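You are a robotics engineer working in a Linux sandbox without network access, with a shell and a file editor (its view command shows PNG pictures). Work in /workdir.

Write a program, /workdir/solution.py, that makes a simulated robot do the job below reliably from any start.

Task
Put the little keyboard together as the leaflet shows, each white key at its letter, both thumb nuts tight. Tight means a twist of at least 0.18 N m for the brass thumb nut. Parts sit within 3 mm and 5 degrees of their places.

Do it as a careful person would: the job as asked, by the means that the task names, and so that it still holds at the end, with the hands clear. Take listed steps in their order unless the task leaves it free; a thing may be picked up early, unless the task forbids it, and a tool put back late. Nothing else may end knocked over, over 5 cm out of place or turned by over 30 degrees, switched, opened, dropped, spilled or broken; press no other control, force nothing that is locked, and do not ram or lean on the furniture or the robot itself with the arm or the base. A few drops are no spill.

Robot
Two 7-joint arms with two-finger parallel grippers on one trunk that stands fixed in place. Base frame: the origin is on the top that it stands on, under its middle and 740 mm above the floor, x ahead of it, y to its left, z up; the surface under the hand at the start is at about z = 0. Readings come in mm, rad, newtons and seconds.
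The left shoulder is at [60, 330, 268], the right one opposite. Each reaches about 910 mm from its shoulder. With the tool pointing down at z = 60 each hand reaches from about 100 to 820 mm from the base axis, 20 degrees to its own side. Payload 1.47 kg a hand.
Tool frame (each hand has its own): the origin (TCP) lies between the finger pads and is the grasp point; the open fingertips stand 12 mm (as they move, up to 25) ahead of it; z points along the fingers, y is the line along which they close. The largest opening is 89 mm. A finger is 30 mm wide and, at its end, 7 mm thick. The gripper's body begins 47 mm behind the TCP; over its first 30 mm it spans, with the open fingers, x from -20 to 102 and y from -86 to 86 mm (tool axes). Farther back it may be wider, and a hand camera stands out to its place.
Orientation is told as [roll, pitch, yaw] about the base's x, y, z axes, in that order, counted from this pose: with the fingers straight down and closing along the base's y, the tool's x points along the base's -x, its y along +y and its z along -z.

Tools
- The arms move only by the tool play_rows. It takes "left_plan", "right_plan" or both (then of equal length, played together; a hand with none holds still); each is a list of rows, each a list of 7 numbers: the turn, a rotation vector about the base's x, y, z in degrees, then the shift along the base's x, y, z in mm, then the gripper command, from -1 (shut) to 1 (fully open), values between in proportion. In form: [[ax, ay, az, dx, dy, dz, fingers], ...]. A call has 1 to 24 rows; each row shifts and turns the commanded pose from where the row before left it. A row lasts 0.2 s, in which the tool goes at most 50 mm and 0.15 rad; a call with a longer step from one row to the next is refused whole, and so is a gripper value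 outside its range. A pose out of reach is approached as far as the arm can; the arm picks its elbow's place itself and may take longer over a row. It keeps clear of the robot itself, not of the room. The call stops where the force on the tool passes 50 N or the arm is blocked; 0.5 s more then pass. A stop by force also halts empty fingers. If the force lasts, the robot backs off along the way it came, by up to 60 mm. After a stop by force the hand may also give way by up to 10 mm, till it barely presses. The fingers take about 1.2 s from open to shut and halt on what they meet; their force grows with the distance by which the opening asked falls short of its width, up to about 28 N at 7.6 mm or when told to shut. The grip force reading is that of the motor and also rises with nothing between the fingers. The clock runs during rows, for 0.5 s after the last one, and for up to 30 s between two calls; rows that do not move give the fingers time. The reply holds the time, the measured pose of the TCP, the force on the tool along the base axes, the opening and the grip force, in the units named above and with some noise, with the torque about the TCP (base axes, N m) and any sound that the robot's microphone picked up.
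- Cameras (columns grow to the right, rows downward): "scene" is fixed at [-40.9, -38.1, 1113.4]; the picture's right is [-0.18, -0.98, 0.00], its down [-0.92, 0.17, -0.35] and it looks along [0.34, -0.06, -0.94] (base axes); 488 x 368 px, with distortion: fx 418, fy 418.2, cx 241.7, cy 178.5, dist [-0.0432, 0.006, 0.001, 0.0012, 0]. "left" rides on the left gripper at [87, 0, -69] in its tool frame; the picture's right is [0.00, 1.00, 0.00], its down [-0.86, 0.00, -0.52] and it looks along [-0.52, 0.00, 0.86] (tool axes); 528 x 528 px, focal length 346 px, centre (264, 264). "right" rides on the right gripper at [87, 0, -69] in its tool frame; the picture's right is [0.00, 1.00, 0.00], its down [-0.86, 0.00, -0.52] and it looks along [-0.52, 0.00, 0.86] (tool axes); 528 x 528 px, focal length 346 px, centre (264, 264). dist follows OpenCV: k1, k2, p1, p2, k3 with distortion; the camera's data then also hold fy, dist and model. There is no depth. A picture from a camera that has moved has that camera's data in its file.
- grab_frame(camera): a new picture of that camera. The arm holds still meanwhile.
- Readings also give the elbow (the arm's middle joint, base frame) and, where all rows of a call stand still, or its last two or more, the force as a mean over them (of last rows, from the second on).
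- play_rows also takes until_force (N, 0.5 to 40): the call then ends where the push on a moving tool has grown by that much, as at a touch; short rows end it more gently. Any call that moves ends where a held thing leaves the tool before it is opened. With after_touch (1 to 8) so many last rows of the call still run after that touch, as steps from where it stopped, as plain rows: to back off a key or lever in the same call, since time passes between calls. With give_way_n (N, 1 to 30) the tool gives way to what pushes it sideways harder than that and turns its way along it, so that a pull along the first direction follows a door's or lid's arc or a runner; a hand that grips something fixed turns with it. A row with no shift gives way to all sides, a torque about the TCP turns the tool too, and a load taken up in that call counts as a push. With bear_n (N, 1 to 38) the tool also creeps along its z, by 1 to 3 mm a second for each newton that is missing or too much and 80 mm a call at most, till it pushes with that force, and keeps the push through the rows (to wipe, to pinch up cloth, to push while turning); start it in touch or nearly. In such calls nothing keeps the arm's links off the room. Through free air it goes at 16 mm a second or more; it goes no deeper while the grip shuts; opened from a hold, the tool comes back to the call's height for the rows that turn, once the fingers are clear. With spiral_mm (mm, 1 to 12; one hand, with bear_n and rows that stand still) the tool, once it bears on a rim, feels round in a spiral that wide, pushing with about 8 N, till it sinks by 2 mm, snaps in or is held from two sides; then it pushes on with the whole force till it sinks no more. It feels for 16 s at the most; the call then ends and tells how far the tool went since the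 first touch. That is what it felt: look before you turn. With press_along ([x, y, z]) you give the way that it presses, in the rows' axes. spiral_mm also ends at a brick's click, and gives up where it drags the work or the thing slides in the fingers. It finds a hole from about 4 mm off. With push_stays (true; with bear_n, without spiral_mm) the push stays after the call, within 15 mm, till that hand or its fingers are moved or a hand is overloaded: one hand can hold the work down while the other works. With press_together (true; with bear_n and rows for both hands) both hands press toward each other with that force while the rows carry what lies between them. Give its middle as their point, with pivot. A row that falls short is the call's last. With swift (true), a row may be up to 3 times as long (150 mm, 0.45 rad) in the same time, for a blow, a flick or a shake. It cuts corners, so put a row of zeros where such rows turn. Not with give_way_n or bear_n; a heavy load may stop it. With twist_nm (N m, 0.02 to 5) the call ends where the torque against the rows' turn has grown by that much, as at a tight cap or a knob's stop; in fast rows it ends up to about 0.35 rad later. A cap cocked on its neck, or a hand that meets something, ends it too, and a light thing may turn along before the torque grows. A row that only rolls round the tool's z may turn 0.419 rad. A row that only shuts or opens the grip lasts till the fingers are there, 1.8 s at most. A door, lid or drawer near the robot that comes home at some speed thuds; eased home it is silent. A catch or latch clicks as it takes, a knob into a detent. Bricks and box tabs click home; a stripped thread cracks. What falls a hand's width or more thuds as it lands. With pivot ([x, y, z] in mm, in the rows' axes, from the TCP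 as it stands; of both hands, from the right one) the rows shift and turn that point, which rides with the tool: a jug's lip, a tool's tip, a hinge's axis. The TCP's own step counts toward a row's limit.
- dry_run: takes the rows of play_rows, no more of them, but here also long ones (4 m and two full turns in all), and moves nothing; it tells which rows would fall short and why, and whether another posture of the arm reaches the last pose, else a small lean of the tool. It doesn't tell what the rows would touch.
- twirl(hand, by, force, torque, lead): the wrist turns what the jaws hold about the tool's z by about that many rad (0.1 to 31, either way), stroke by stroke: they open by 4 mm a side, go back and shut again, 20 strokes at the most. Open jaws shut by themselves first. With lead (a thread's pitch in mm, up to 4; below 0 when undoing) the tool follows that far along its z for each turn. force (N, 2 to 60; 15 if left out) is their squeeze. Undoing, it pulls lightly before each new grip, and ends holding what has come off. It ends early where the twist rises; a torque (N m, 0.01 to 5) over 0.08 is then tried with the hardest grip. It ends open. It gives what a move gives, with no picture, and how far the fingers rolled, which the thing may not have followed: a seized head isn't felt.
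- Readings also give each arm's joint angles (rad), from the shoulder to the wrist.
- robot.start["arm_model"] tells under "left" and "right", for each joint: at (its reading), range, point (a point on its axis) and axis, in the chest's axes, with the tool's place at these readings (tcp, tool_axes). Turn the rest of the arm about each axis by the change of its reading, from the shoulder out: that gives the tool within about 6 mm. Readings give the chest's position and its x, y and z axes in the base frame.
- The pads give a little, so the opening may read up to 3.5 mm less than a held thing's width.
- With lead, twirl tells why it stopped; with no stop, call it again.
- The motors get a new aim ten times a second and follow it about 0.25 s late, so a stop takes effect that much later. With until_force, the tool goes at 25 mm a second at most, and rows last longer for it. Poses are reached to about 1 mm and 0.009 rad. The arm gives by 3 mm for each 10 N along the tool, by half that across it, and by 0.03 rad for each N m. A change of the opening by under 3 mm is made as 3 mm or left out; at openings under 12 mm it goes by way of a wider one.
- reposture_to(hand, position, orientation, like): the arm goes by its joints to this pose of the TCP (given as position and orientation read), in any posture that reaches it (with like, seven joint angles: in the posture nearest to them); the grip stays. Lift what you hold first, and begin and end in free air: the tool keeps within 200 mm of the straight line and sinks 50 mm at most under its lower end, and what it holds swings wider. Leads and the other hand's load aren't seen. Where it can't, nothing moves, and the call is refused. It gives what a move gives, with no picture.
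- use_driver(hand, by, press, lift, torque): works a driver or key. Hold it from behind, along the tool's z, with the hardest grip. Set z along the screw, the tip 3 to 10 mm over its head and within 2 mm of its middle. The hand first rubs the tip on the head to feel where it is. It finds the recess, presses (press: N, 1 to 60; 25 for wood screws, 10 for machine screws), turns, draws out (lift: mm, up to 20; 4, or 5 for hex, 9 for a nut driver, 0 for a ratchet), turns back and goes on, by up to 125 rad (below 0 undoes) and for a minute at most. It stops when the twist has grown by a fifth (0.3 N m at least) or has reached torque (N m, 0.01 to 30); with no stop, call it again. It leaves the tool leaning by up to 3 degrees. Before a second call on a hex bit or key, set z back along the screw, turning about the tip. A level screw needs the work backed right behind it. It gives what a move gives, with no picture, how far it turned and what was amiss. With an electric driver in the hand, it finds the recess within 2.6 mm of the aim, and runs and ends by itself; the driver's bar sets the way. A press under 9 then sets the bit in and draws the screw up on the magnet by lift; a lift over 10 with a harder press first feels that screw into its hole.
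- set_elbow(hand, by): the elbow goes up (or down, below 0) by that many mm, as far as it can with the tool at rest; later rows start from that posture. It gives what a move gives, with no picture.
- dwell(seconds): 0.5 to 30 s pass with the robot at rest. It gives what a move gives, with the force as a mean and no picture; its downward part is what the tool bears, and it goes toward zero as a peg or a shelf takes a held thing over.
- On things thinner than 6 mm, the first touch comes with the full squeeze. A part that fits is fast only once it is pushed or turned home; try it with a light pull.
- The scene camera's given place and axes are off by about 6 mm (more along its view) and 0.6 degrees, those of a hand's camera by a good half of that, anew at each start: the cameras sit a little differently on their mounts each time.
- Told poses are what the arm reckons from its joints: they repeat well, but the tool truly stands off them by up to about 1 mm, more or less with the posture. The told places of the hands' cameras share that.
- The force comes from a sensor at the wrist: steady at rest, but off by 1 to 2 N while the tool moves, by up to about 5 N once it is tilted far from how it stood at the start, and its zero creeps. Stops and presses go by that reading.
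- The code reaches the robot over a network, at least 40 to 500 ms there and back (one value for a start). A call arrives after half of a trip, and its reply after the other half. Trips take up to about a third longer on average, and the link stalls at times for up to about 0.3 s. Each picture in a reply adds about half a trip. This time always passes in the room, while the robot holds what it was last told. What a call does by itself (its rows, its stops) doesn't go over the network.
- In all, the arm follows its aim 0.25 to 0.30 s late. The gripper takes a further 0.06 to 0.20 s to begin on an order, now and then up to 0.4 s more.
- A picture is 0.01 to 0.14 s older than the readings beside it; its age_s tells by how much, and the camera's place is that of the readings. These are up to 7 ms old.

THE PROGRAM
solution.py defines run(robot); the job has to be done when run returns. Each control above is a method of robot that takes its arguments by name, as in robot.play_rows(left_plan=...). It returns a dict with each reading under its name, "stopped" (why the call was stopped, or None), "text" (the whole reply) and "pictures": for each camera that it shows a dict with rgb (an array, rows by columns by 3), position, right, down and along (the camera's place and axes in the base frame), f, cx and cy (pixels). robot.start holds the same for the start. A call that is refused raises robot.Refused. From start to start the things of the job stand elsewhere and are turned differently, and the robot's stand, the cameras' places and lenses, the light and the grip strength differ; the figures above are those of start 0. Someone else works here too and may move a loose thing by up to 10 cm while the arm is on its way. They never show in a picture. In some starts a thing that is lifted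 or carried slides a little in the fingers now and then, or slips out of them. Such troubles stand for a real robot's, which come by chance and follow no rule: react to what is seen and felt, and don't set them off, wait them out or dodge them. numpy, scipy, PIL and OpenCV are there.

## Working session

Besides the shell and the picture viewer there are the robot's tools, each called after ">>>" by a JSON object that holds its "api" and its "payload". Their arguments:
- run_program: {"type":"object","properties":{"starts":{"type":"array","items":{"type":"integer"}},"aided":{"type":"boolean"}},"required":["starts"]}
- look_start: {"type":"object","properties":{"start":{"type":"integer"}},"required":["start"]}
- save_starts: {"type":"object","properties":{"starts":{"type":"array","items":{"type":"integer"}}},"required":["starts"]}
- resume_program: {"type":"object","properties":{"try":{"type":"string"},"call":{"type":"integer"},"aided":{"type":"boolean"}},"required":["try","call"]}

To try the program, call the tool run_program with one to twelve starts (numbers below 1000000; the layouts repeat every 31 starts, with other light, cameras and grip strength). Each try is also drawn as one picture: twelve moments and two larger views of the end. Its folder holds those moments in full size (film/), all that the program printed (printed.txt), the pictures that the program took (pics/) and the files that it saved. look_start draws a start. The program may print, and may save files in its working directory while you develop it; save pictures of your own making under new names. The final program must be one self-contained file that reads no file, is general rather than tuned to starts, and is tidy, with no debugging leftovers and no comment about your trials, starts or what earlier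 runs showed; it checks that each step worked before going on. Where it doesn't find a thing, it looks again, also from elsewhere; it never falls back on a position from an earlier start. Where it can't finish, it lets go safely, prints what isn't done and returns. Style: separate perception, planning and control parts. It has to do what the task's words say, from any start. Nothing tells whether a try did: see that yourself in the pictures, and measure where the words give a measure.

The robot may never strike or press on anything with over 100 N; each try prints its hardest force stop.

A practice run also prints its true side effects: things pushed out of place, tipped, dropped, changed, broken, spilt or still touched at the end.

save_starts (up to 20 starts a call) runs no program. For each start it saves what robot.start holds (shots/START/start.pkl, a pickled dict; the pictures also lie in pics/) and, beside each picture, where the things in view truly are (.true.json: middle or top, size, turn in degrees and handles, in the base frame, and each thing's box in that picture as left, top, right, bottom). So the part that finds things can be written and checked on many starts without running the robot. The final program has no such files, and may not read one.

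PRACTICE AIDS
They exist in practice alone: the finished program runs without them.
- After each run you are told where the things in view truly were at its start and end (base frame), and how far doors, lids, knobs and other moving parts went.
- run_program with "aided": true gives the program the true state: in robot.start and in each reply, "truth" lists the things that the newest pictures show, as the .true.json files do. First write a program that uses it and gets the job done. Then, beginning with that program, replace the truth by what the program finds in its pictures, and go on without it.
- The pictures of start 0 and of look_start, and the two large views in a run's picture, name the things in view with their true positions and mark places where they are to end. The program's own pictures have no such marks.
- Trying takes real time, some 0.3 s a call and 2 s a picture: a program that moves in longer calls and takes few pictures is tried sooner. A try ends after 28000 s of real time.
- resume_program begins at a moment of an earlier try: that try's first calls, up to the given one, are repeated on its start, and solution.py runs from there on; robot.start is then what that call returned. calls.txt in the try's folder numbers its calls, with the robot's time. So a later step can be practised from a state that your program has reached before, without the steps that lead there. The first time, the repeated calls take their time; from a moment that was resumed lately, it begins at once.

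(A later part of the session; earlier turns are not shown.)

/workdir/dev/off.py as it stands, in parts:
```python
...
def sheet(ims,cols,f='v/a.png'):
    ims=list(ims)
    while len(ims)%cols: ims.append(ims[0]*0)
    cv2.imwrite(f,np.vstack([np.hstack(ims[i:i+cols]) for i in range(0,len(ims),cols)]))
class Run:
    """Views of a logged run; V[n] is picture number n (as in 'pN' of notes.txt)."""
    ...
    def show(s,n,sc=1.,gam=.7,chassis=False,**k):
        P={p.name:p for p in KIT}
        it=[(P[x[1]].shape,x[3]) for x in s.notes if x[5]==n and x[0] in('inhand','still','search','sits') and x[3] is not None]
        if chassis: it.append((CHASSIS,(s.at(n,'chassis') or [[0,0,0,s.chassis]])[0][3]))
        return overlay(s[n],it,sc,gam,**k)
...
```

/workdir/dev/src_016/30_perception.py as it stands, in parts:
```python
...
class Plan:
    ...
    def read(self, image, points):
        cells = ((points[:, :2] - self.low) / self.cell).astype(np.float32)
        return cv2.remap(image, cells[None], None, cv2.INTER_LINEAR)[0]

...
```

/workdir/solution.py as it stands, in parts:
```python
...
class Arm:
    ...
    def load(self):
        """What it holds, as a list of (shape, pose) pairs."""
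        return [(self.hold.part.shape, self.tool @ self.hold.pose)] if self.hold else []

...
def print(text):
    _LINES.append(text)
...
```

>>> {"api": "run_program", "payload": {"starts": [1093,1099,1105,1107,1109,1111,1112,1114], "aided": true}}

```text
start 1093: the program ran to its end; ended at 1601 s after 976 calls; force stops 0; side effects: none; picture: runs/019_start1093/film.png
truly, at the start (base frame, mm): keyboard chassis middle [445.0, 50.0, 40.0], turned -90.0 degrees; low c white key middle [501.0, 389.0, 20.0], turned -88.0 degrees; d white key middle [321.0, 333.0, 20.0], turned -92.0 degrees; e white key middle [501.0, 277.0, 20.0], turned -89.0 degrees; f white key middle [254.0, 488.0, 21.0], turned -133.0 degrees; g white key middle [321.0, 277.0, 20.0], turned -88.0 degrees; a white key middle [501.0, 333.0, 20.0], turned -92.0 degrees; b white key middle [321.0, 389.0, 20.0], turned -89.0 degrees; high c white key middle [441.0, 492.0, 20.0], turned 16.0 degrees; black key middle [523.0, -170.0, 26.0], turned -85.0 degrees; black key middle [493.0, -210.0, 26.0], turned -91.0 degrees; black key middle [472.0, -265.0, 26.0], turned -87.0 degrees; black key middle [493.0, -300.0, 26.0], turned -92.0 degrees; pitch wheel middle [300.0, -312.0, 36.0], turned -168.0 degrees; modulation wheel middle [206.0, -106.0, 25.0], turned -177.0 degrees; hinge cover middle [198.0, 11.0, 17.0], turned -173.0 degrees
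truly, at the end (base frame, mm): keyboard chassis middle [445.0, 50.0, 40.0], turned -90.0 degrees; low c white key middle [447.0, 98.0, 38.0], turned -90.0 degrees; d white key middle [448.0, 75.0, 38.0], turned -90.0 degrees; e white key middle [447.0, 51.0, 38.0], turned -91.0 degrees; f white key middle [447.0, 28.0, 38.0], turned -90.0 degrees; g white key middle [448.0, 5.0, 38.0], turned -90.0 degrees; a white key middle [447.0, -19.0, 38.0], turned -90.0 degrees; b white key middle [448.0, -42.0, 38.0], turned -90.0 degrees; high c white key middle [447.0, -66.0, 38.0], turned -90.0 degrees; black key middle [472.0, 19.0, 44.0], turned -90.0 degrees; black key middle [471.0, 61.0, 44.0], turned -90.0 degrees; black key middle [471.0, -34.0, 44.0], turned -90.0 degrees; black key middle [472.0, -8.0, 44.0], turned -90.0 degrees; black key middle [471.0, 89.0, 44.0], turned -91.0 degrees; pitch wheel middle [405.0, 182.0, 53.0], turned -90.0 degrees; modulation wheel middle [405.0, 146.0, 53.0], turned -90.0 degrees
ALL RECOVERED m h b0 b1 b1 b0 t t t t t t t
Not in place: thumb nut 1, thumb nut 2
calls 976 pics 308 real 2755 cpu 231

start 1099: the program ran to its end; ended at 2152 s after 1131 calls; force stops 0; side effects: none; picture: runs/019_start1099/film.png
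truly, at the start (base frame, mm): keyboard chassis middle [445.0, -150.0, 40.0], turned -90.0 degrees; low c white key middle [501.0, 189.0, 20.0], turned -88.0 degrees; d white key middle [321.0, 133.0, 20.0], turned -92.0 degrees; e white key middle [501.0, 77.0, 20.0], turned -89.0 degrees; f white key middle [279.0, 286.0, 20.0], turned -61.0 degrees; g white key middle [321.0, 77.0, 20.0], turned -88.0 degrees; a white key middle [501.0, 133.0, 20.0], turned -92.0 degrees; b white key middle [321.0, 189.0, 20.0], turned -89.0 degrees; high c white key middle [501.0, 308.0, 19.0], turned 23.0 degrees; black key middle [493.0, -365.0, 26.0], turned -88.0 degrees; black key middle [493.0, -410.0, 26.0], turned -91.0 degrees; black key middle [493.0, -455.0, 26.0], turned -89.0 degrees; black key middle [493.0, -500.0, 26.0], turned -92.0 degrees; black key middle [489.0, -588.0, 26.0], turned 143.0 degrees; pitch wheel middle [193.0, -435.0, 15.0], turned 167.0 degrees; modulation wheel middle [409.0, -590.0, 36.0], turned 59.0 degrees
truly, at the end (base frame, mm): keyboard chassis middle [445.0, -150.0, 40.0], turned -90.0 degrees; low c white key middle [448.0, -102.0, 38.0], turned -90.0 degrees; d white key middle [447.0, -126.0, 38.0], turned -90.0 degrees; e white key middle [447.0, -149.0, 38.0], turned -90.0 degrees; f white key middle [448.0, -172.0, 38.0], turned -90.0 degrees; g white key middle [448.0, -197.0, 38.0], turned -90.0 degrees; a white key middle [447.0, -219.0, 38.0], turned -90.0 degrees; b white key middle [448.0, -242.0, 38.0], turned -90.0 degrees; high c white key middle [448.0, -266.0, 38.0], turned -90.0 degrees; black key middle [471.0, -234.0, 44.0], turned -90.0 degrees; black key middle [470.0, -208.0, 44.0], turned -90.0 degrees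; black key middle [471.0, -140.0, 44.0], turned -90.0 degrees; black key middle [471.0, -181.0, 44.0], turned -89.0 degrees; black key middle [470.0, -111.0, 44.0], turned -90.0 degrees; pitch wheel middle [405.0, -19.0, 53.0], turned -90.0 degrees; modulation wheel middle [406.0, -55.0, 53.0], turned 90.0 degrees
black key 3: it left the fingers
thumb nut 1: the fingers did not get it
thumb nut 1: it left the fingers
ALL RECOVERED m h b1 b0 b1 b1 t t t t t t t
Not in place: thumb nut 1, thumb nut 2
calls 1131 pics 353 real 3371 cpu 254

start 1105: the program ran to its end; ended at 1608 s after 1105 calls; force stops 0; side effects: none; picture: runs/019_start1105/film.png
truly, at the start (base frame, mm): keyboard chassis middle [445.0, -150.0, 40.0], turned -90.0 degrees; low c white key middle [501.0, 189.0, 20.0], turned -88.0 degrees; d white key middle [336.0, 147.0, 20.0], turned 88.0 degrees; e white key middle [501.0, 77.0, 20.0], turned -89.0 degrees; f white key middle [354.0, 282.0, 20.0], turned 145.0 degrees; g white key middle [321.0, 77.0, 20.0], turned -88.0 degrees; a white key middle [501.0, 133.0, 20.0], turned -92.0 degrees; b white key middle [321.0, 189.0, 20.0], turned -89.0 degrees; high c white key middle [523.0, 272.0, 20.0], turned -100.0 degrees; black key middle [493.0, -365.0, 26.0], turned -88.0 degrees; black key middle [493.0, -410.0, 26.0], turned -91.0 degrees; black key middle [493.0, -455.0, 26.0], turned -89.0 degrees; black key middle [493.0, -500.0, 26.0], turned -92.0 degrees; black key middle [524.0, -608.0, 15.0], turned 92.0 degrees; pitch wheel middle [365.0, -545.0, 36.0], turned -145.0 degrees; modulation wheel middle [342.0, -477.0, 36.0], turned 59.0 degrees
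truly, at the end (base frame, mm): keyboard chassis middle [445.0, -150.0, 40.0], turned -90.0 degrees; low c white key middle [447.0, -102.0, 38.0], turned -91.0 degrees; d white key middle [447.0, -125.0, 38.0], turned -91.0 degrees; e white key middle [447.0, -148.0, 38.0], turned -90.0 degrees; f white key middle [446.0, -172.0, 38.0], turned -90.0 degrees; g white key middle [446.0, -195.0, 38.0], turned -90.0 degrees; a white key middle [447.0, -219.0, 38.0], turned -90.0 degrees; b white key middle [447.0, -243.0, 38.0], turned -90.0 degrees; high c white key middle [447.0, -266.0, 38.0], turned -91.0 degrees; black key middle [471.0, -236.0, 44.0], turned -90.0 degrees; black key middle [471.0, -180.0, 44.0], turned -91.0 degrees; black key middle [471.0, -208.0, 44.0], turned -90.0 degrees; black key middle [471.0, -140.0, 44.0], turned -90.0 degrees; black key middle [471.0, -111.0, 44.0], turned -90.0 degrees; pitch wheel middle [406.0, -20.0, 53.0], turned -90.0 degrees; modulation wheel middle [405.0, -56.0, 53.0], turned 90.0 degrees
white key D: it is no longer where it was
thumb nut 1: it left the fingers
thumb nut 1: no hand can take it where it lies
ALL RECOVERED m h b0 b0 b0 b1 t t t t t t t
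Not in place: thumb nut 1, thumb nut 2
calls 1105 pics 325 real 2665 cpu 186

start 1107: the program ran to its end; ended at 2817 s after 1801 calls; force stops 0; side effects: none; picture: runs/019_start1107/film.png
truly, at the start (base frame, mm): keyboard chassis middle [445.0, 150.0, 40.0], turned -90.0 degrees; low c white key middle [501.0, 489.0, 20.0], turned -88.0 degrees; d white key middle [321.0, 433.0, 20.0], turned -92.0 degrees; e white key middle [501.0, 377.0, 20.0], turned -89.0 degrees; f white key middle [241.0, 583.0, 21.0], turned -141.0 degrees; g white key middle [321.0, 377.0, 20.0], turned -88.0 degrees; a white key middle [501.0, 433.0, 20.0], turned -92.0 degrees; b white key middle [321.0, 489.0, 20.0], turned -89.0 degrees; high c white key middle [534.0, 556.0, 20.0], turned 88.0 degrees; black key middle [509.0, -58.0, 26.0], turned -88.0 degrees; black key middle [493.0, -110.0, 26.0], turned -91.0 degrees; black key middle [493.0, -155.0, 26.0], turned -89.0 degrees; black key middle [493.0, -200.0, 26.0], turned -92.0 degrees; black key middle [511.0, -285.0, 26.0], turned 153.0 degrees; pitch wheel middle [334.0, -215.0, 36.0], turned -38.0 degrees; modulation wheel middle [233.0, -65.0, 36.0], turned -110.0 degrees
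truly, at the end (base frame, mm): keyboard chassis middle [446.0, 150.0, 40.0], turned -90.0 degrees; low c white key middle [448.0, 199.0, 38.0], turned -90.0 degrees; d white key middle [449.0, 175.0, 38.0], turned -90.0 degrees; e white key middle [448.0, 151.0, 38.0], turned -90.0 degrees; f white key middle [448.0, 128.0, 38.0], turned -90.0 degrees; g white key middle [448.0, 105.0, 38.0], turned -90.0 degrees; a white key middle [448.0, 81.0, 38.0], turned -90.0 degrees; b white key middle [448.0, 58.0, 38.0], turned -90.0 degrees; high c white key middle [448.0, 34.0, 38.0], turned -90.0 degrees; black key middle [471.0, 67.0, 44.0], turned -90.0 degrees; black key middle [471.0, 161.0, 44.0], turned -90.0 degrees; black key middle [472.0, 92.0, 44.0], turned -90.0 degrees; black key middle [471.0, 190.0, 44.0], turned -90.0 degrees; black key middle [472.0, 120.0, 44.0], turned -90.0 degrees; pitch wheel middle [406.0, 281.0, 53.0], turned -90.0 degrees; modulation wheel middle [406.0, 245.0, 53.0], turned -90.0 degrees
hinge cover: it does not go into its seat
thumb nut 1: the fingers did not get it
thumb nut 1: it left the fingers
GAVE UP m h b0 b0 b0 b0 t t t t t t
Stopped: the thumb nut 1 could not be put in its place
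Not in place: thumb nut 1, thumb nut 2
calls 1801 pics 552 real 5590 cpu 335

start 1109: the program ran to its end; ended at 1828 s after 1183 calls; force stops 0; side effects: none; picture: runs/019_start1109/film.png
truly, at the start (base frame, mm): keyboard chassis middle [445.0, -150.0, 40.0], turned -90.0 degrees; low c white key middle [525.0, 188.0, 20.0], turned -93.0 degrees; d white key middle [321.0, 133.0, 20.0], turned -92.0 degrees; e white key middle [501.0, 77.0, 20.0], turned -89.0 degrees; f white key middle [322.0, 275.0, 20.0], turned 91.0 degrees; g white key middle [321.0, 77.0, 20.0], turned -88.0 degrees; a white key middle [501.0, 133.0, 20.0], turned -92.0 degrees; b white key middle [321.0, 189.0, 20.0], turned -89.0 degrees; high c white key middle [443.0, 298.0, 20.0], turned -174.0 degrees; black key middle [493.0, -365.0, 26.0], turned -88.0 degrees; black key middle [493.0, -410.0, 26.0], turned -91.0 degrees; black key middle [493.0, -455.0, 26.0], turned -89.0 degrees; black key middle [502.0, -485.0, 26.0], turned -94.0 degrees; black key middle [499.0, -564.0, 26.0], turned -88.0 degrees; hinge cover middle [233.0, -66.0, 20.0], turned 42.0 degrees; brass thumb nut middle [296.0, -316.0, 19.0], turned 34.0 degrees
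truly, at the end (base frame, mm): keyboard chassis middle [445.0, -150.0, 40.0], turned -90.0 degrees; low c white key middle [447.0, -101.0, 38.0], turned -90.0 degrees; d white key middle [448.0, -126.0, 38.0], turned -90.0 degrees; e white key middle [447.0, -149.0, 38.0], turned -90.0 degrees; f white key middle [448.0, -172.0, 38.0], turned -90.0 degrees; g white key middle [448.0, -195.0, 38.0], turned -90.0 degrees; a white key middle [448.0, -220.0, 38.0], turned -90.0 degrees; b white key middle [447.0, -243.0, 38.0], turned -90.0 degrees; high c white key middle [447.0, -266.0, 38.0], turned -90.0 degrees; black key middle [472.0, -140.0, 44.0], turned -90.0 degrees; black key middle [471.0, -234.0, 44.0], turned -90.0 degrees; black key middle [471.0, -208.0, 44.0], turned -90.0 degrees; black key middle [471.0, -181.0, 44.0], turned -90.0 degrees; black key middle [472.0, -112.0, 44.0], turned -90.0 degrees; pitch wheel middle [406.0, -20.0, 53.0], turned 90.0 degrees; modulation wheel middle [405.0, -55.0, 53.0], turned -90.0 degrees
white key C: it is no longer where it was
thumb nut 1: reposture_to was refused: it found no way there; nothing moved
thumb nut 1: the fingers did not get it
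thumb nut 1: it does not sit in the fingers as it should
ALL RECOVERED m h b0 b0 b0 b1 t t t t t t t
Not in place: thumb nut 1, thumb nut 2
calls 1183 pics 366 real 2915 cpu 227

start 1111: the program ran to its end; ended at 3665 s after 2457 calls; force stops 0; side effects: kb nut1 on the floor; picture: runs/019_start1111/film.png
truly, at the start (base frame, mm): keyboard chassis middle [445.0, 150.0, 40.0], turned -90.0 degrees; low c white key middle [500.0, 489.0, 20.0], turned -88.0 degrees; d white key middle [320.0, 433.0, 20.0], turned -92.0 degrees; e white key middle [500.0, 377.0, 20.0], turned -89.0 degrees; f white key middle [320.0, 545.0, 20.0], turned -91.0 degrees; g white key middle [320.0, 377.0, 20.0], turned -88.0 degrees; a white key middle [500.0, 433.0, 20.0], turned -92.0 degrees; b white key middle [320.0, 489.0, 20.0], turned -89.0 degrees; high c white key middle [512.0, 609.0, 18.0], turned 117.0 degrees; black key middle [493.0, -65.0, 26.0], turned -88.0 degrees; black key middle [493.0, -110.0, 26.0], turned -91.0 degrees; black key middle [493.0, -155.0, 26.0], turned -89.0 degrees; black key middle [493.0, -200.0, 26.0], turned -92.0 degrees; black key middle [423.0, -286.0, 26.0], turned 69.0 degrees; pitch wheel middle [313.0, -278.0, 36.0], turned 51.0 degrees; modulation wheel middle [270.0, -59.0, 36.0], turned -105.0 degrees
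truly, at the end (base frame, mm): keyboard chassis middle [445.0, 150.0, 40.0], turned -90.0 degrees; low c white key middle [447.0, 199.0, 38.0], turned -90.0 degrees; d white key middle [449.0, 175.0, 38.0], turned -90.0 degrees; e white key middle [448.0, 151.0, 38.0], turned -90.0 degrees; f white key middle [448.0, 128.0, 38.0], turned -90.0 degrees; g white key middle [448.0, 105.0, 38.0], turned -90.0 degrees; a white key middle [448.0, 80.0, 38.0], turned -90.0 degrees; b white key middle [448.0, 57.0, 38.0], turned -90.0 degrees; high c white key middle [448.0, 34.0, 38.0], turned -90.0 degrees; black key middle [471.0, 66.0, 44.0], turned -90.0 degrees; black key middle [471.0, 91.0, 44.0], turned -89.0 degrees; black key middle [471.0, 120.0, 44.0], turned -90.0 degrees; black key middle [471.0, 162.0, 44.0], turned -90.0 degrees; black key middle [472.0, 189.0, 44.0], turned -90.0 degrees; pitch wheel middle [405.0, 282.0, 53.0], turned 89.0 degrees; modulation wheel middle [405.0, 244.0, 53.0], turned 92.0 degrees
thumb nut 1: no hand can take it where it lies
thumb nut 1: it is nowhere to be seen
GAVE UP m h b0 b1 b0 b0 t t t
Stopped: the thumb nut 1 could not be put in its place
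Not in place: thumb nut 1, thumb nut 2
calls 2457 pics 993 real 5355 cpu 549

start 1112: the program ran to its end; ended at 1724 s after 996 calls; force stops 0; side effects: none; picture: runs/019_start1112/film.png
truly, at the start (base frame, mm): keyboard chassis middle [445.0, -50.0, 40.0], turned -90.0 degrees; low c white key middle [501.0, 289.0, 20.0], turned -88.0 degrees; d white key middle [321.0, 233.0, 20.0], turned -92.0 degrees; e white key middle [501.0, 177.0, 20.0], turned -89.0 degrees; f white key middle [321.0, 345.0, 20.0], turned -91.0 degrees; g white key middle [321.0, 177.0, 20.0], turned -88.0 degrees; a white key middle [501.0, 233.0, 20.0], turned -92.0 degrees; b white key middle [321.0, 289.0, 20.0], turned -89.0 degrees; high c white key middle [465.0, 403.0, 20.0], turned -20.0 degrees; black key middle [493.0, -265.0, 26.0], turned -88.0 degrees; black key middle [493.0, -310.0, 26.0], turned -91.0 degrees; black key middle [493.0, -355.0, 26.0], turned -89.0 degrees; black key middle [493.0, -400.0, 26.0], turned -92.0 degrees; black key middle [584.0, -438.0, 26.0], turned -23.0 degrees; pitch wheel middle [420.0, -453.0, 36.0], turned -36.0 degrees; modulation wheel middle [247.0, -435.0, 36.0], turned -115.0 degrees
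truly, at the end (base frame, mm): keyboard chassis middle [445.0, -50.0, 40.0], turned -90.0 degrees; low c white key middle [447.0, -1.0, 38.0], turned -90.0 degrees; d white key middle [447.0, -26.0, 38.0], turned -90.0 degrees; e white key middle [447.0, -49.0, 38.0], turned -90.0 degrees; f white key middle [447.0, -72.0, 38.0], turned -90.0 degrees; g white key middle [447.0, -95.0, 38.0], turned -90.0 degrees; a white key middle [447.0, -119.0, 38.0], turned -90.0 degrees; b white key middle [447.0, -142.0, 38.0], turned -90.0 degrees; high c white key middle [448.0, -166.0, 38.0], turned -90.0 degrees; black key middle [470.0, -133.0, 44.0], turned -91.0 degrees; black key middle [472.0, -108.0, 44.0], turned -90.0 degrees; black key middle [471.0, -81.0, 44.0], turned -90.0 degrees; black key middle [472.0, -11.0, 44.0], turned -90.0 degrees; black key middle [471.0, -39.0, 44.0], turned -90.0 degrees; pitch wheel middle [405.0, 82.0, 53.0], turned -90.0 degrees; modulation wheel middle [405.0, 45.0, 53.0], turned 90.0 degrees
white key A: it is no longer where it was
thumb nut 1: no hand can take it where it lies
thumb nut 1: it left the fingers
ALL RECOVERED m h b0 b1 b1 b1 t t t t t t t
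Not in place: thumb nut 1, thumb nut 2
calls 996 pics 306 real 2839 cpu 199

start 1114: the program ran to its end; ended at 1470 s after 666 calls; force stops 0; side effects: none; picture: runs/019_start1114/film.png
truly, at the start (base frame, mm): keyboard chassis middle [445.0, 200.0, 40.0], turned -90.0 degrees; low c white key middle [501.0, 539.0, 20.0], turned -88.0 degrees; d white key middle [321.0, 483.0, 20.0], turned -92.0 degrees; e white key middle [501.0, 427.0, 20.0], turned -89.0 degrees; f white key middle [282.0, 593.0, 20.0], turned -79.0 degrees; g white key middle [321.0, 427.0, 20.0], turned -88.0 degrees; a white key middle [501.0, 483.0, 20.0], turned -92.0 degrees; b white key middle [321.0, 539.0, 20.0], turned -89.0 degrees; high c white key middle [496.0, 634.0, 20.0], turned 39.0 degrees; black key middle [478.0, 6.0, 26.0], turned 81.0 degrees; black key middle [493.0, -60.0, 26.0], turned -91.0 degrees; black key middle [558.0, -120.0, 26.0], turned -55.0 degrees; black key middle [444.0, -173.0, 26.0], turned -130.0 degrees; black key middle [560.0, -205.0, 26.0], turned -69.0 degrees; pitch wheel middle [322.0, -212.0, 36.0], turned 36.0 degrees; modulation wheel middle [303.0, 41.0, 36.0], turned 108.0 degrees
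truly, at the end (base frame, mm): keyboard chassis middle [445.0, 200.0, 40.0], turned -90.0 degrees; low c white key middle [447.0, 249.0, 38.0], turned -90.0 degrees; d white key middle [447.0, 225.0, 38.0], turned -90.0 degrees; e white key middle [447.0, 201.0, 38.0], turned -90.0 degrees; f white key middle [448.0, 178.0, 38.0], turned -90.0 degrees; g white key middle [448.0, 155.0, 38.0], turned -90.0 degrees; a white key middle [448.0, 131.0, 38.0], turned -90.0 degrees; b white key middle [447.0, 107.0, 38.0], turned -90.0 degrees; high c white key middle [448.0, 84.0, 38.0], turned -90.0 degrees; black key middle [472.0, 211.0, 44.0], turned -90.0 degrees; black key middle [472.0, 169.0, 44.0], turned -90.0 degrees; black key middle [472.0, 143.0, 44.0], turned -90.0 degrees; black key middle [472.0, 239.0, 44.0], turned -90.0 degrees; black key middle [472.0, 116.0, 44.0], turned -91.0 degrees; pitch wheel middle [405.0, 331.0, 53.0], turned 90.0 degrees; modulation wheel middle [480.0, 286.0, 40.0], turned 90.0 degrees
black key 1: it cannot be seated as it is held
modulation wheel: no hand can take it where it lies
modulation wheel: the fingers did not get it
GAVE UP m
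Stopped: the modulation wheel could not be put in its place
Not in place: modulation wheel, hinge cover, thumb nut 1, thumb nut 2
calls 666 pics 206 real 2569 cpu 515
```

```bash
cd /workdir; cp dev/final_016.py solution.py; cat > dev/t24.py <<'E'
import pickle,glob,numpy as np,sys
np.set_printoptions(suppress=True,linewidth=200,precision=1)
for d in sorted(glob.glob('/workdir/runs/%s*'%sys.argv[1])):
    start,log,notes=pickle.load(open(d+'/log.pkl','rb')); bias=None; print(d[-9:]); cnt=0
    for j,n in enumerate(notes):
        if n[0]=='BIAS': bias=n[4]
        if n[0]=='down' and 'cover' in n[1]:
            cnt+=1
            k=n[6]-1; seq=[]
            while log[k][0]=='grab_frame' or 'until_force' in log[k][1] or 'bear_n' in log[k][1]:
                if log[k][0]!='grab_frame': seq.insert(0,k)
                k-=1
            h='left' if 'left_plan' in log[seq[0]][1] else 'right'; tz=n[3][:3,3]-n[4][:3]
            s=' '.join(('S(%.0fs%s)%s'%(log[k][2]['t']-log[k-1][2]['t'],(log[k][2]['stopped'] or '): none').split('): ')[1][:9],np.array(log[k][2][h+'_position'])-tz) if 'bear_n' in log[k][1] else '%.1f'%(log[k][2][h+'_position'][2]-tz[2])) for k in seq)
            ih=[m for m in notes[j:] if m[0]=='inhand'][0]
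            if cnt<9: print('  ',n[6],h[0],'-' if bias is None else '%s %.0f'%(bias[:2],bias[5]*1e3),s,'slip %.0f'%(ih[4][4]*1e3))
            bias=None
    print('   tries',cnt)
E
python3 dev/t24.py 019
```

```text
start1093
   575 l [ 0.5 -1. ] -4 14.9 2.1 slip -69
   584 l [-2.3 -1.5] -4 29.0 28.8 S(7sit sank a)[ 0.2  0.9 -0.2] slip 0
   590 l [-0.9  0.6] 1 2.7 slip -0
   597 l [1.9 0.4] 3 27.9 5.9 slip -0
   606 l - 28.7 28.6 S(7sit sank a)[ 0.9  0.2 -0.2] slip 1
   tries 5
start1099
   565 r [-1.6  0. ] 2 29.7 29.6 S(8sit sank a)[1.3 3.  0.3] slip -1
   572 r [-0.7  0.7] 4 3.1 3.1 slip 76
   578 r [0.5 0.5] 3 2.2 slip 1
   584 r [ 1.2 -0.5] -4 1.6 slip 0
   593 r - 29.2 28.9 S(6sit sank a)[-0.1 -1.6 -0.3] slip 54
   tries 5
start1105
   534 r [0.8 0.2] -3 10.3 2.7 slip 27
   541 r [-0.5  1.7] 3 6.5 3.7 slip 1
   548 r [-1.1  0.8] -0 4.2 2.4 slip 35
   554 r [-1.3  0.1] -3 0.7 slip -0
   563 r - 28.8 28.7 S(7sit sank a)[ 0.7 -1.3 -0. ] slip 84
   tries 5
start1107
   523 r [1.6 0.1] 1 29.8 29.7 S(5sit sank a)[ 1.3 -1.7 11.8] slip 0
   530 r [-0.4  0.8] 3 11.5 11.5 slip -0
   539 r [0.6 1.5] 3 29.2 29.1 S(5sit sank a)[ 2.6 -1.8 11. ] slip 18
   548 r [ 1.  -1.7] 0 29.3 29.1 S(5sit sank a)[-0.3 -2.9 10.9] slip 15
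   557 r - 29.3 29.2 S(6sit sank a)[ 0.4 -3.7 11.1] slip 27
   564 r - 11.0 10.9 slip 1
   594 l - 10.8 10.7 slip 1
   601 l - 10.7 10.6 slip 1
   tries 37
start1109
   600 l [-2.4 -0. ] 4 29.3 29.1 slip 0
   607 l [-2.3 -0.1] -1 28.7 28.8 slip -0
   614 l [ 2.2 -1.5] 3 28.8 28.8 slip 1
   620 l [0.2 0.9] 2 10.0 slip 0
   626 l - 11.0 slip 0
   tries 5
start1111
   560 l [-1.8  1.5] -2 28.5 28.3 S(7sit sank a)[-0.4 -4.5  9.2] slip 0
   569 l [ 2.1 -0.8] -2 28.6 28.5 S(8sit sank a)[ 1.5  2.2 -1.4] slip 1
   576 l [1.4 1.2] -3 26.8 8.6 slip -79
   585 l [1.3 1.2] -1 28.3 28.2 S(5sit sank a)[ 0.5 -1.6  9.3] slip 0
   594 l - 28.2 27.9 S(6sit sank a)[0.8 0.2 0.1] slip 1
   tries 5
start1112
   497 l [ 0.2 -0.6] -4 20.2 20.2 slip -2
   504 l [-0.7  0.3] -0 19.4 1.6 slip -1
   513 l [-1.2  1.4] -1 29.7 29.6 S(6sit sank a)[ 0.4 -2.   0.3] slip 1
   522 l [2.5 0.5] -2 29.4 29.1 S(8sit sank a)[ 1.8  1.4 -0.2] slip 1
   531 l - 28.5 28.6 S(5sit sank a)[1.1 0.3 0.1] slip 1
   tries 5
start1114
   tries 0
```

```bash
cd /workdir; awk -F'[# ]' '$4>=488 && $4<=602' runs/019_start1107/notes.txt | grep -v "stopped\|chassis \|search thumb" | cut -c1-150 | awk 'NR<=22 || NR>=36' | head -50; grep -n "down hinge\|sits hinge" runs/019_start1107/notes.txt | tail -3 | cut -c1-160
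```

```text
  #489 p148 still hinge cover 0.92 [215.8, 183.3, 16.8] yaw 120.1 tilt 7.5
  #491 p148 grasp hinge cover 31.60 [251.4, 116.8, 46.2] yaw 120.1 tilt 172.7
  #494 p148 DROP hinge cover 10.01 [530.5, 43.1, 108.8] yaw 90.1 tilt 0.2
  #502 p150 search hinge cover 0.82 [570.9, 36.1, 21.6] yaw 90.6 tilt 1.0
  #506 p152 search hinge cover 0.91 [571.3, 35.4, 21.5] yaw 90.5 tilt 0.3
  #510 p153 still hinge cover 0.88 [571.0, 35.0, 20.7] yaw 90.4 tilt 1.3
  #512 p153 grasp hinge cover 31.60 [571.4, -40.8, 45.0] yaw 90.6 tilt 178.6
  #514 p153 BIAS  0.00  d [1.6, 0.1, 0.0] [0, 0, 1]
  #516 p154 inhand hinge cover 0.86 [513.6, 119.4, 108.5] yaw 90.3 tilt 0.2 d [0.1, -0.3, 0.0] [3, 2, -3]
  #518 p155 inhand hinge cover 0.87 [512.5, 118.4, 86.5] yaw 90.4 tilt 0.6 d [-0.2, -0.1, 0.0] [4, 2, -1]
  #522 p155 spiral  31.60 [515.5, 41.0, 85.0] yaw 90.1 tilt 179.7
  #523 p156 down hinge cover 0.00 [515.5, 41.0, 85.0] yaw 90.1 tilt 179.7 d [1.3, -1.7, 11.8] [1, 2, -1]
  #524 p157 inhand hinge cover 0.89 [514.4, 116.6, 60.2] yaw 90.3 tilt 0.3 d [0.2, -0.0, -0.0] [2, 0, -1]
  #524 p157 BIASED  0.00 
  #524 p157 BIAS  0.00  d [-0.4, 0.8, 0.0] [0, 0, 3]
  #525 p158 inhand hinge cover 0.89 [514.4, 116.6, 60.2] yaw 90.3 tilt 0.3 d [-0.0, -0.0, -0.0] [1, 0, 0]
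  #527 p159 inhand hinge cover 0.90 [510.1, 115.5, 85.1] yaw 90.3 tilt 0.4 d [-0.4, -0.0, -0.0] [0, 1, 0]
  #530 p159 down hinge cover 0.00 [514.5, 40.9, 84.8] yaw 90.0 tilt 179.4 d [0.9, 0.2, 11.5] [3, -2, 0]
  #531 p160 inhand hinge cover 0.87 [513.6, 116.0, 59.8] yaw 90.2 tilt 0.2 d [0.0, 0.0, -0.0] [-2, 0, 0]
  #531 p160 BIASED  0.00 
  #531 p160 BIAS  0.00  d [0.6, 1.5, 0.0] [0, 0, 3]
  #532 p161 inhand hinge cover 0.89 [513.6, 116.1, 59.8] yaw 90.3 tilt 0.3 d [0.0, 0.0, -0.0] [-1, 0, 0]
  #552 p170 inhand hinge cover 0.90 [513.7, 117.3, 85.8] yaw 90.0 tilt 0.5 d [-0.3, -0.0, 0.0] [-1, 0, 0]
  #556 p170 spiral  31.60 [515.0, 40.6, 83.3] yaw 89.7 tilt 177.1
  #557 p171 down hinge cover 2.00 [515.0, 40.6, 83.3] yaw 89.7 tilt 177.1 d [0.4, -3.7, 11.1] [-12, -8, -3]
  #558 p172 inhand hinge cover 0.80 [514.3, 114.3, 60.8] yaw 90.0 tilt 1.0 d [0.5, -0.1, -2.4] [-1, 27, -1]
  #559 p173 inhand hinge cover 0.89 [514.3, 114.3, 60.8] yaw 90.1 tilt 1.1 d [-0.1, -0.0, -0.0] [-1, 0, -1]
  #561 p174 inhand hinge cover 0.91 [512.8, 114.5, 86.5] yaw 90.1 tilt 0.5 d [-0.2, 0.0, 0.0] [-1, 1, 0]
  #564 p174 down hinge cover 2.00 [515.0, 41.4, 83.0] yaw 90.0 tilt 176.1 d [0.5, -0.1, 10.9] [-2, 3, 3]
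  #565 p175 inhand hinge cover 0.85 [513.6, 115.2, 59.4] yaw 90.3 tilt 0.2 d [0.2, 0.1, -0.0] [0, 1, 1]
  #579 p177 search hinge cover 0.93 [287.9, 149.0, 19.7] yaw 90.2 tilt 1.6
  #583 p178 still hinge cover 0.96 [287.9, 148.9, 19.5] yaw 90.2 tilt 0.0
  #585 p178 grasp hinge cover 31.60 [288.5, 73.2, 44.6] yaw -89.9 tilt 179.8
  #589 p179 inhand hinge cover 0.91 [514.2, 116.3, 108.5] yaw 90.2 tilt 0.2 d [0.3, 0.2, -0.0] [1, -2, -3]
  #591 p180 inhand hinge cover 0.93 [514.5, 116.0, 86.0] yaw 90.2 tilt 0.1 d [-0.1, 0.0, -0.0] [-2, -1, 0]
  #594 p180 down hinge cover 0.00 [514.7, 40.6, 84.2] yaw -90.3 tilt 179.7 d [-0.0, -0.1, 10.7] [1, 3, 1]
  #595 p181 inhand hinge cover 0.91 [514.8, 116.2, 58.7] yaw 89.8 tilt 0.2 d [-0.1, 0.0, -0.0] [-2, 1, 0]
  #596 p182 inhand hinge cover 0.91 [514.7, 116.1, 58.6] yaw 89.8 tilt 0.4 d [0.1, 0.0, -0.0] [-2, 1, 0]
  #598 p183 inhand hinge cover 0.93 [514.3, 116.1, 85.3] yaw 89.9 tilt 0.6 d [-0.0, 0.0, -0.0] [2, -1, -1]
  #601 p183 down hinge cover 0.00 [515.0, 40.6, 84.0] yaw -90.4 tilt 179.7 d [0.6, 0.0, 10.6] [-1, 7, 0]
  #602 p184 inhand hinge cover 0.89 [514.8, 116.5, 58.4] yaw 89.7 tilt 0.3 d [-0.1, -0.0, -0.0] [1, 1, 0]
580:  #923 p296 down hinge cover 2.00 [515.7, 41.4, 83.0] yaw 89.9 tilt 177.2 d [0.8, -0.5, 11.0] [4, -3, -1]
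590:  #952 p302 down hinge cover 11.00 [515.5, 193.2, 84.6] yaw 90.0 tilt 179.8 d [-0.1, -0.3, 11.3] [-2, -5, -2]
593:  #958 p304 sits hinge cover 0.73 [517.2, 116.3, 47.8] yaw -89.8 tilt 0.2 d [0.5, 1.3, -0.2] [-3, 1, -2]
```

```bash
cd /workdir; python3 - <<'E'
exec(open('dev/off.py').read())
R=Run('019_start1107')
sheet([R.show(n,1,.6) for n in (152,157,181,296,302,304)],3)
E
grep "sits" runs/019_start1107/notes.txt | cut -c1-150 | head -16
```

```text
  #60 p22 sits white key C 0.86 [446.5, 198.2, 38.7] yaw -89.7 tilt 0.3 d [-0.1, -0.4, 1.1] [5, 3, 3]
  #84 p29 sits white key D 0.88 [446.8, 175.2, 38.7] yaw -89.9 tilt 0.2 d [0.0, -0.1, 1.0] [3, 0, -1]
  #108 p36 sits white key E 0.88 [446.6, 151.4, 38.5] yaw -90.0 tilt 0.2 d [0.2, -0.2, 0.6] [1, 3, -2]
  #132 p43 sits white key F 0.89 [446.5, 127.3, 38.6] yaw -89.9 tilt 0.3 d [0.7, -0.3, 0.8] [1, 4, 0]
  #156 p50 sits white key G 0.90 [446.5, 103.9, 38.6] yaw -89.9 tilt 0.1 d [0.6, -0.3, 0.7] [1, 2, 0]
  #180 p57 sits white key A 0.92 [447.2, 80.7, 38.3] yaw -89.7 tilt 0.2 d [0.1, 0.3, 0.6] [3, -1, 5]
  #204 p64 sits white key B 0.90 [446.8, 57.4, 38.4] yaw -90.0 tilt 0.2 d [0.7, 0.0, 0.7] [4, 1, -2]
  #228 p71 sits white key C' 0.94 [446.8, 33.6, 38.6] yaw -89.8 tilt 0.2 d [0.6, 0.4, 0.7] [2, 2, 4]
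  #253 p78 sits black key 1 0.87 [471.0, 189.7, 43.8] yaw -89.9 tilt 1.0 d [-0.2, -0.0, 0.0] [5, 17, -1]
  #277 p85 sits black key 2 0.92 [470.9, 161.2, 43.8] yaw -89.7 tilt 0.7 d [-0.3, -0.2, -0.2] [3, 12, 2]
  #301 p92 sits black key 3 0.83 [472.0, 120.3, 44.0] yaw -90.1 tilt 0.7 d [-0.3, 0.9, 0.0] [3, 12, -2]
  #325 p99 sits black key 4 0.91 [471.2, 93.2, 43.9] yaw -90.1 tilt 0.6 d [0.2, 0.2, 0.1] [7, -7, -2]
  #349 p106 sits black key 5 0.87 [470.7, 66.0, 43.9] yaw -89.6 tilt 1.0 d [-0.4, -0.3, 0.0] [5, 17, 5]
  #393 p117 sits pitch wheel 0.86 [405.1, 281.7, 53.6] yaw -89.7 tilt 0.0 d [0.0, 0.6, 0.3] [0, 0, 3]
  #483 p146 sits modulation wheel 0.83 [405.5, 246.2, 53.2] yaw -89.6 tilt 0.4 d [-0.4, 0.3, -0.0] [0, -6, 6]
  #958 p304 sits hinge cover 0.73 [517.2, 116.3, 47.8] yaw -89.8 tilt 0.2 d [0.5, 1.3, -0.2] [-3, 1, -2]
```

View /workdir/v/a.png

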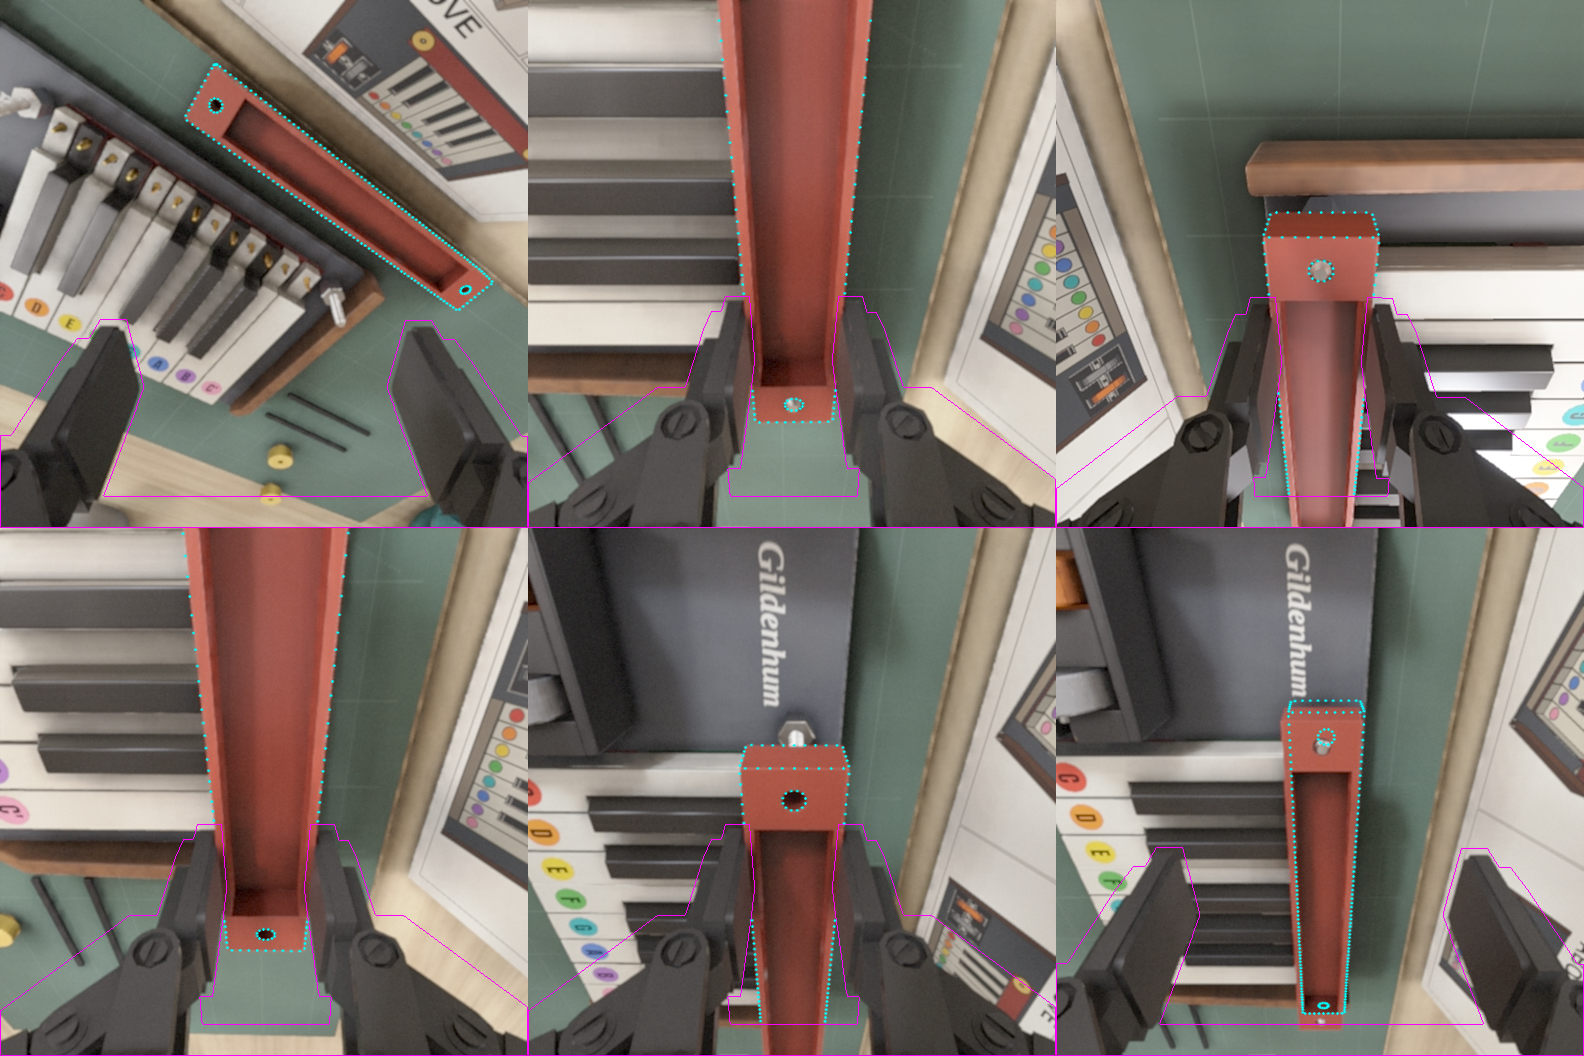

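```bash
cd /workdir; sed -n '1,31p;133,244p;390,423p' src/30_perception.py; python3 - <<'E'
import pickle
start,log,notes=pickle.load(open('runs/019_start1107/log.pkl','rb'))
for t in log[505][2]['truth']:
    if 'cover' in t['name'] or 'nut' in t['name']: print(t)
E
```

```text
# =============================================================================
# Perception
# =============================================================================

# For each paint: the middle and spread of log(red / green) and log(blue / green), and its brightness.
PAINTS = {
    "white": ((0.0, 0.0), (0.11, 0.12), (85, 300)),
    "grey": ((0.0, 0.03), (0.11, 0.12), (55, 300)),
    "black": ((0.07, 0.0), (0.16, 0.2), (-20, 70)),
    "red": ((0.75, -0.12), (0.45, 0.28), (15, 300)),
    "orange": ((0.68, -1.0), (0.35, 0.6), (40, 300)),
    "brass": ((0.16, -0.85), (0.24, 0.52), (50, 300)),
    "mat": ((-0.24, -0.14), (0.17, 0.16), (20, 200)),
}
PALEST = {"B": 0.5, "C'": 0.4}  # the share of its label's saturation that a sticker keeps in glare, if not 0.55
IVORY = np.array([1.04, 1.0, 0.93], np.float32)
ON_THE_KEYS = 55.0  # about how high a part lies that has fallen onto the assembly
GLINT = 0.4  # how much a bright colourless spot counts as shiny black

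# How far a fit may shift and turn a thing that lies flat, is kept level, or is left free.
FLAT_SLACK = (10, 10, 0.1, 1e-4, 1e-4, 0.1)
LEVEL_SLACK = (20, 20, 0.2, 0.005, 0.005, 0.5)
LOOSE_SLACK = (20, 20, 4, 0.15, 0.15, 0.5)

# How much of a thing's outline the views must bear out.
CERTAIN, BELIEVABLE, CHASSIS_SEEN = 0.74, 0.52, 0.55
CLUTTER = 0.1  # how much more, among the many edges of the assembly


class Edges:
    """Points on the edges of a thing, as they fall in one view."""

    def __init__(self, view, points, tangents, where):
        self.view, self.points, self.tangents = view, apply(where, points), tangents @ where[:3, :3].T
        self.pixels = view.project(self.points)
        self.along = unit(view.project(self.points + self.tangents) - self.pixels)
        self.normals = self.along[:, ::-1] * (1, -1)

    def __len__(self):
        return len(self.points)

    def profiles(self, image, offsets):
        grid = self.pixels[:, None] + offsets[:, None] * self.normals[:, None]
        return sum(cv2.remap(image, (grid + k * self.along[:, None]).astype(np.float32), None,
                             cv2.INTER_CUBIC, borderMode=cv2.BORDER_REPLICATE)
                   for k in (-1.5, -0.5, 0.5, 1.5)) / 4

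    def find_edges(self, reach):
        """For each point, the offset in pixels of the likeliest edge and its contrast."""
        offsets = np.arange(-reach - 1.5, reach + 1.6, 0.5)
        profile = self.profiles(self.view.image, offsets)
        slope = np.linalg.norm(profile[:, 2:] - profile[:, :-2], axis=2)
        before, here, after = slope[:, :-2], slope[:, 1:-1], slope[:, 2:]
        contrast = here / (np.abs(profile[:, 2:-2].mean(2)) + 25)
        peak = (here >= before) & (here > after) & (contrast > 0.05)
        merit = peak * np.sqrt(contrast) * np.exp(-(offsets[2:-2] / reach) ** 2)
        place = offsets[2:-2] + 0.25 * (before - after) / np.minimum(before - 2 * here + after, -1e-6)
        best = np.arange(len(self)), merit.argmax(1)
        return place[best] * peak[best], contrast[best] * peak[best]

    def gradients(self):
        """How far each point moves across its edge, in pixels, for 1 mm along the base axes."""
        local = self.view.local(self.points)
        depth = -(self.normals * local[:, :2]).sum(1) / local[:, 2]
        return (np.c_[self.normals, depth] * self.view.focal / local[:, 2:]) @ self.view.pose[:3, :3].T


class Outline(Edges):
    """The edges of a shape that one view should show."""

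    def __init__(self, view, shape, where, obstacles=()):
        sight = apply(inverse(where), view.eye) - shape.points
        facing = np.einsum("nkj,nj->nk", shape.normals, sight) > 0
        rim = facing[:, 0] != facing[:, 1]
        index = np.flatnonzero(rim | (facing.all(1) & shape.sharp))
        edges = Edges(view, shape.points[index], shape.tangents[index], where)
        spans = view.project(apply(where, shape.points[index, None] + shape.spans[index])) - edges.pixels[:, None]
        keep = rim[index] | (np.abs(np.einsum("nkj,nj->nk", spans, edges.normals)).min(1) > 3)
        keep[keep] = view.shows(edges.points[keep], [(shape, where), *obstacles])
        index = index[keep]
        super().__init__(view, shape.points[index], shape.tangents[index], where)
        self.weights = np.where((rim | shape.marked)[index], 1, 0.4)


def robust_step(jacobian, offsets, weights, scale, stiffness, pull):
    """The step that explains most offsets, drawn towards pull by a stiffness matrix."""
    step = np.zeros(jacobian.shape[1])
    for widen in (3, 2, 1.5, 1, 1, 1):
        w = weights / (1 + ((offsets - jacobian @ step) / (scale * widen)) ** 2)
        step = np.linalg.solve(jacobian.T @ (jacobian * w[:, None]) + stiffness,
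                               jacobian.T @ (w * offsets) + stiffness @ pull)
    return step


def fit(shape, where, views, obstacles, slack, reaches, axes=np.eye(3)):
    """Moves a shape onto the edges in the views, looking for them within shrinking reaches (mm).

    slack tells how far it may well shift along and turn about the given axes.
    """
    frame = np.kron(np.eye(2), axes)
    stiffness = frame @ np.diag(3 / np.array(slack) ** 2) @ frame.T
    start = centred = where @ pose(shape.middle)
    for reach in reaches:
        rows, offsets, weights, spans = [], [], [], []
        for view in views:
            outline = Outline(view, shape, where, obstacles)
            if len(outline) < 10:
                continue
            spans.append(max(2.0, reach * view.scale(outline.points.mean(0))))
            offset, contrast = outline.find_edges(spans[-1])
            g = outline.gradients()
            rows.append(np.c_[g, np.cross(outline.points - centred[:3, 3], g)])
            offsets.append(offset)
            weights.append(np.minimum(contrast / 0.2, 1) * outline.weights)
        if not rows:
            break
        centred = nudged(centred, robust_step(np.vstack(rows), np.concatenate(offsets), np.concatenate(weights),
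                                              np.mean(spans) / 4, stiffness, difference(start, centred)))
        where = centred @ pose(-shape.middle)
    return where


def support(shape, where, views, obstacles):
    """The share of the shape's visible edges that the views bear out; rare directions count for more."""
    found, sought = 0.0, 5.0
    for view in views:
        outline = Outline(view, shape, where, obstacles)
        if len(outline):
            tolerance = 0.6 + 0.3 * view.scale(outline.points.mean(0))
            offset, contrast = outline.find_edges(2 * tolerance)
            usual = np.cov(np.r_[outline.normals, -outline.normals].T, bias=True) + 0.03 * np.eye(2)
            weights = outline.weights * (outline.normals @ np.linalg.inv(usual) * outline.normals).sum(1) / 2
            found += weights @ (np.minimum(contrast / 0.11, 1) ** 2 / (1 + (offset / tolerance) ** 4))
            sought += weights.sum()
    return found / sought


def best_of(trials):
    """The most believable of some (belief, pose) pairs."""
    return max(trials, key=lambda trial: trial[0], default=(0, None))

def letter_at(ring, views, obstacles, least):
    """The letter whose sticker colour covers a least share of a ring; "" if none does, None if it is hidden."""
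    views = [view for view in views if view.shows(ring, obstacles).all()]
    if not views:
        return None
    share, letter = max((np.mean([view.sample(view.paint(letter), ring).mean() for view in views]), letter)
                        for letter in WHITE_LANES)
    return letter if share > least else ""


def paint_share(part, where, views, obstacles):
    """How much of a part at a pose shows its paint, in the view that shows it best."""
    points = apply(where, part.core)
    shown = [(view, view.shows(points, obstacles)) for view in views]
    return max([view.sample(view.paint(part.paint), points[seen]).mean()
                for view, seen in shown if seen.sum() > 8], default=0.0)


def sticker_agreement(part, where, views, obstacles):
    """How well the stickers in the views agree with a part at a pose, from 0 to 1."""
    if part.letter is None:
        return 1.0
    centre = np.array([head_offset(part.letter), STICKER_Y, WHITE_HEIGHT])
    facing = [view for view in views if unit(view.eye - apply(where, centre)) @ where[:3, 2] > 0.35]
    if facing:
        letter = letter_at(apply(where, circle(centre, STICKER_RADIUS - 2)), facing, obstacles, 0.25)
        if letter == "" and part.letter == "C'":
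            return 0.85  # its pale sticker may drown in glare, and no other key has its shape
        return float(letter in (part.letter, None))
    ends = apply(where, [centre - Z * WHITE_HEIGHT / 2, (0, -11, WHITE_HEIGHT / 2)]) + Z * WHITE_HEIGHT / 2
    return float(not any(letter_at(circle(end, STICKER_RADIUS - 3), views, obstacles, least)
                         for end, least in zip(ends, (0.25, 0.55))))
```

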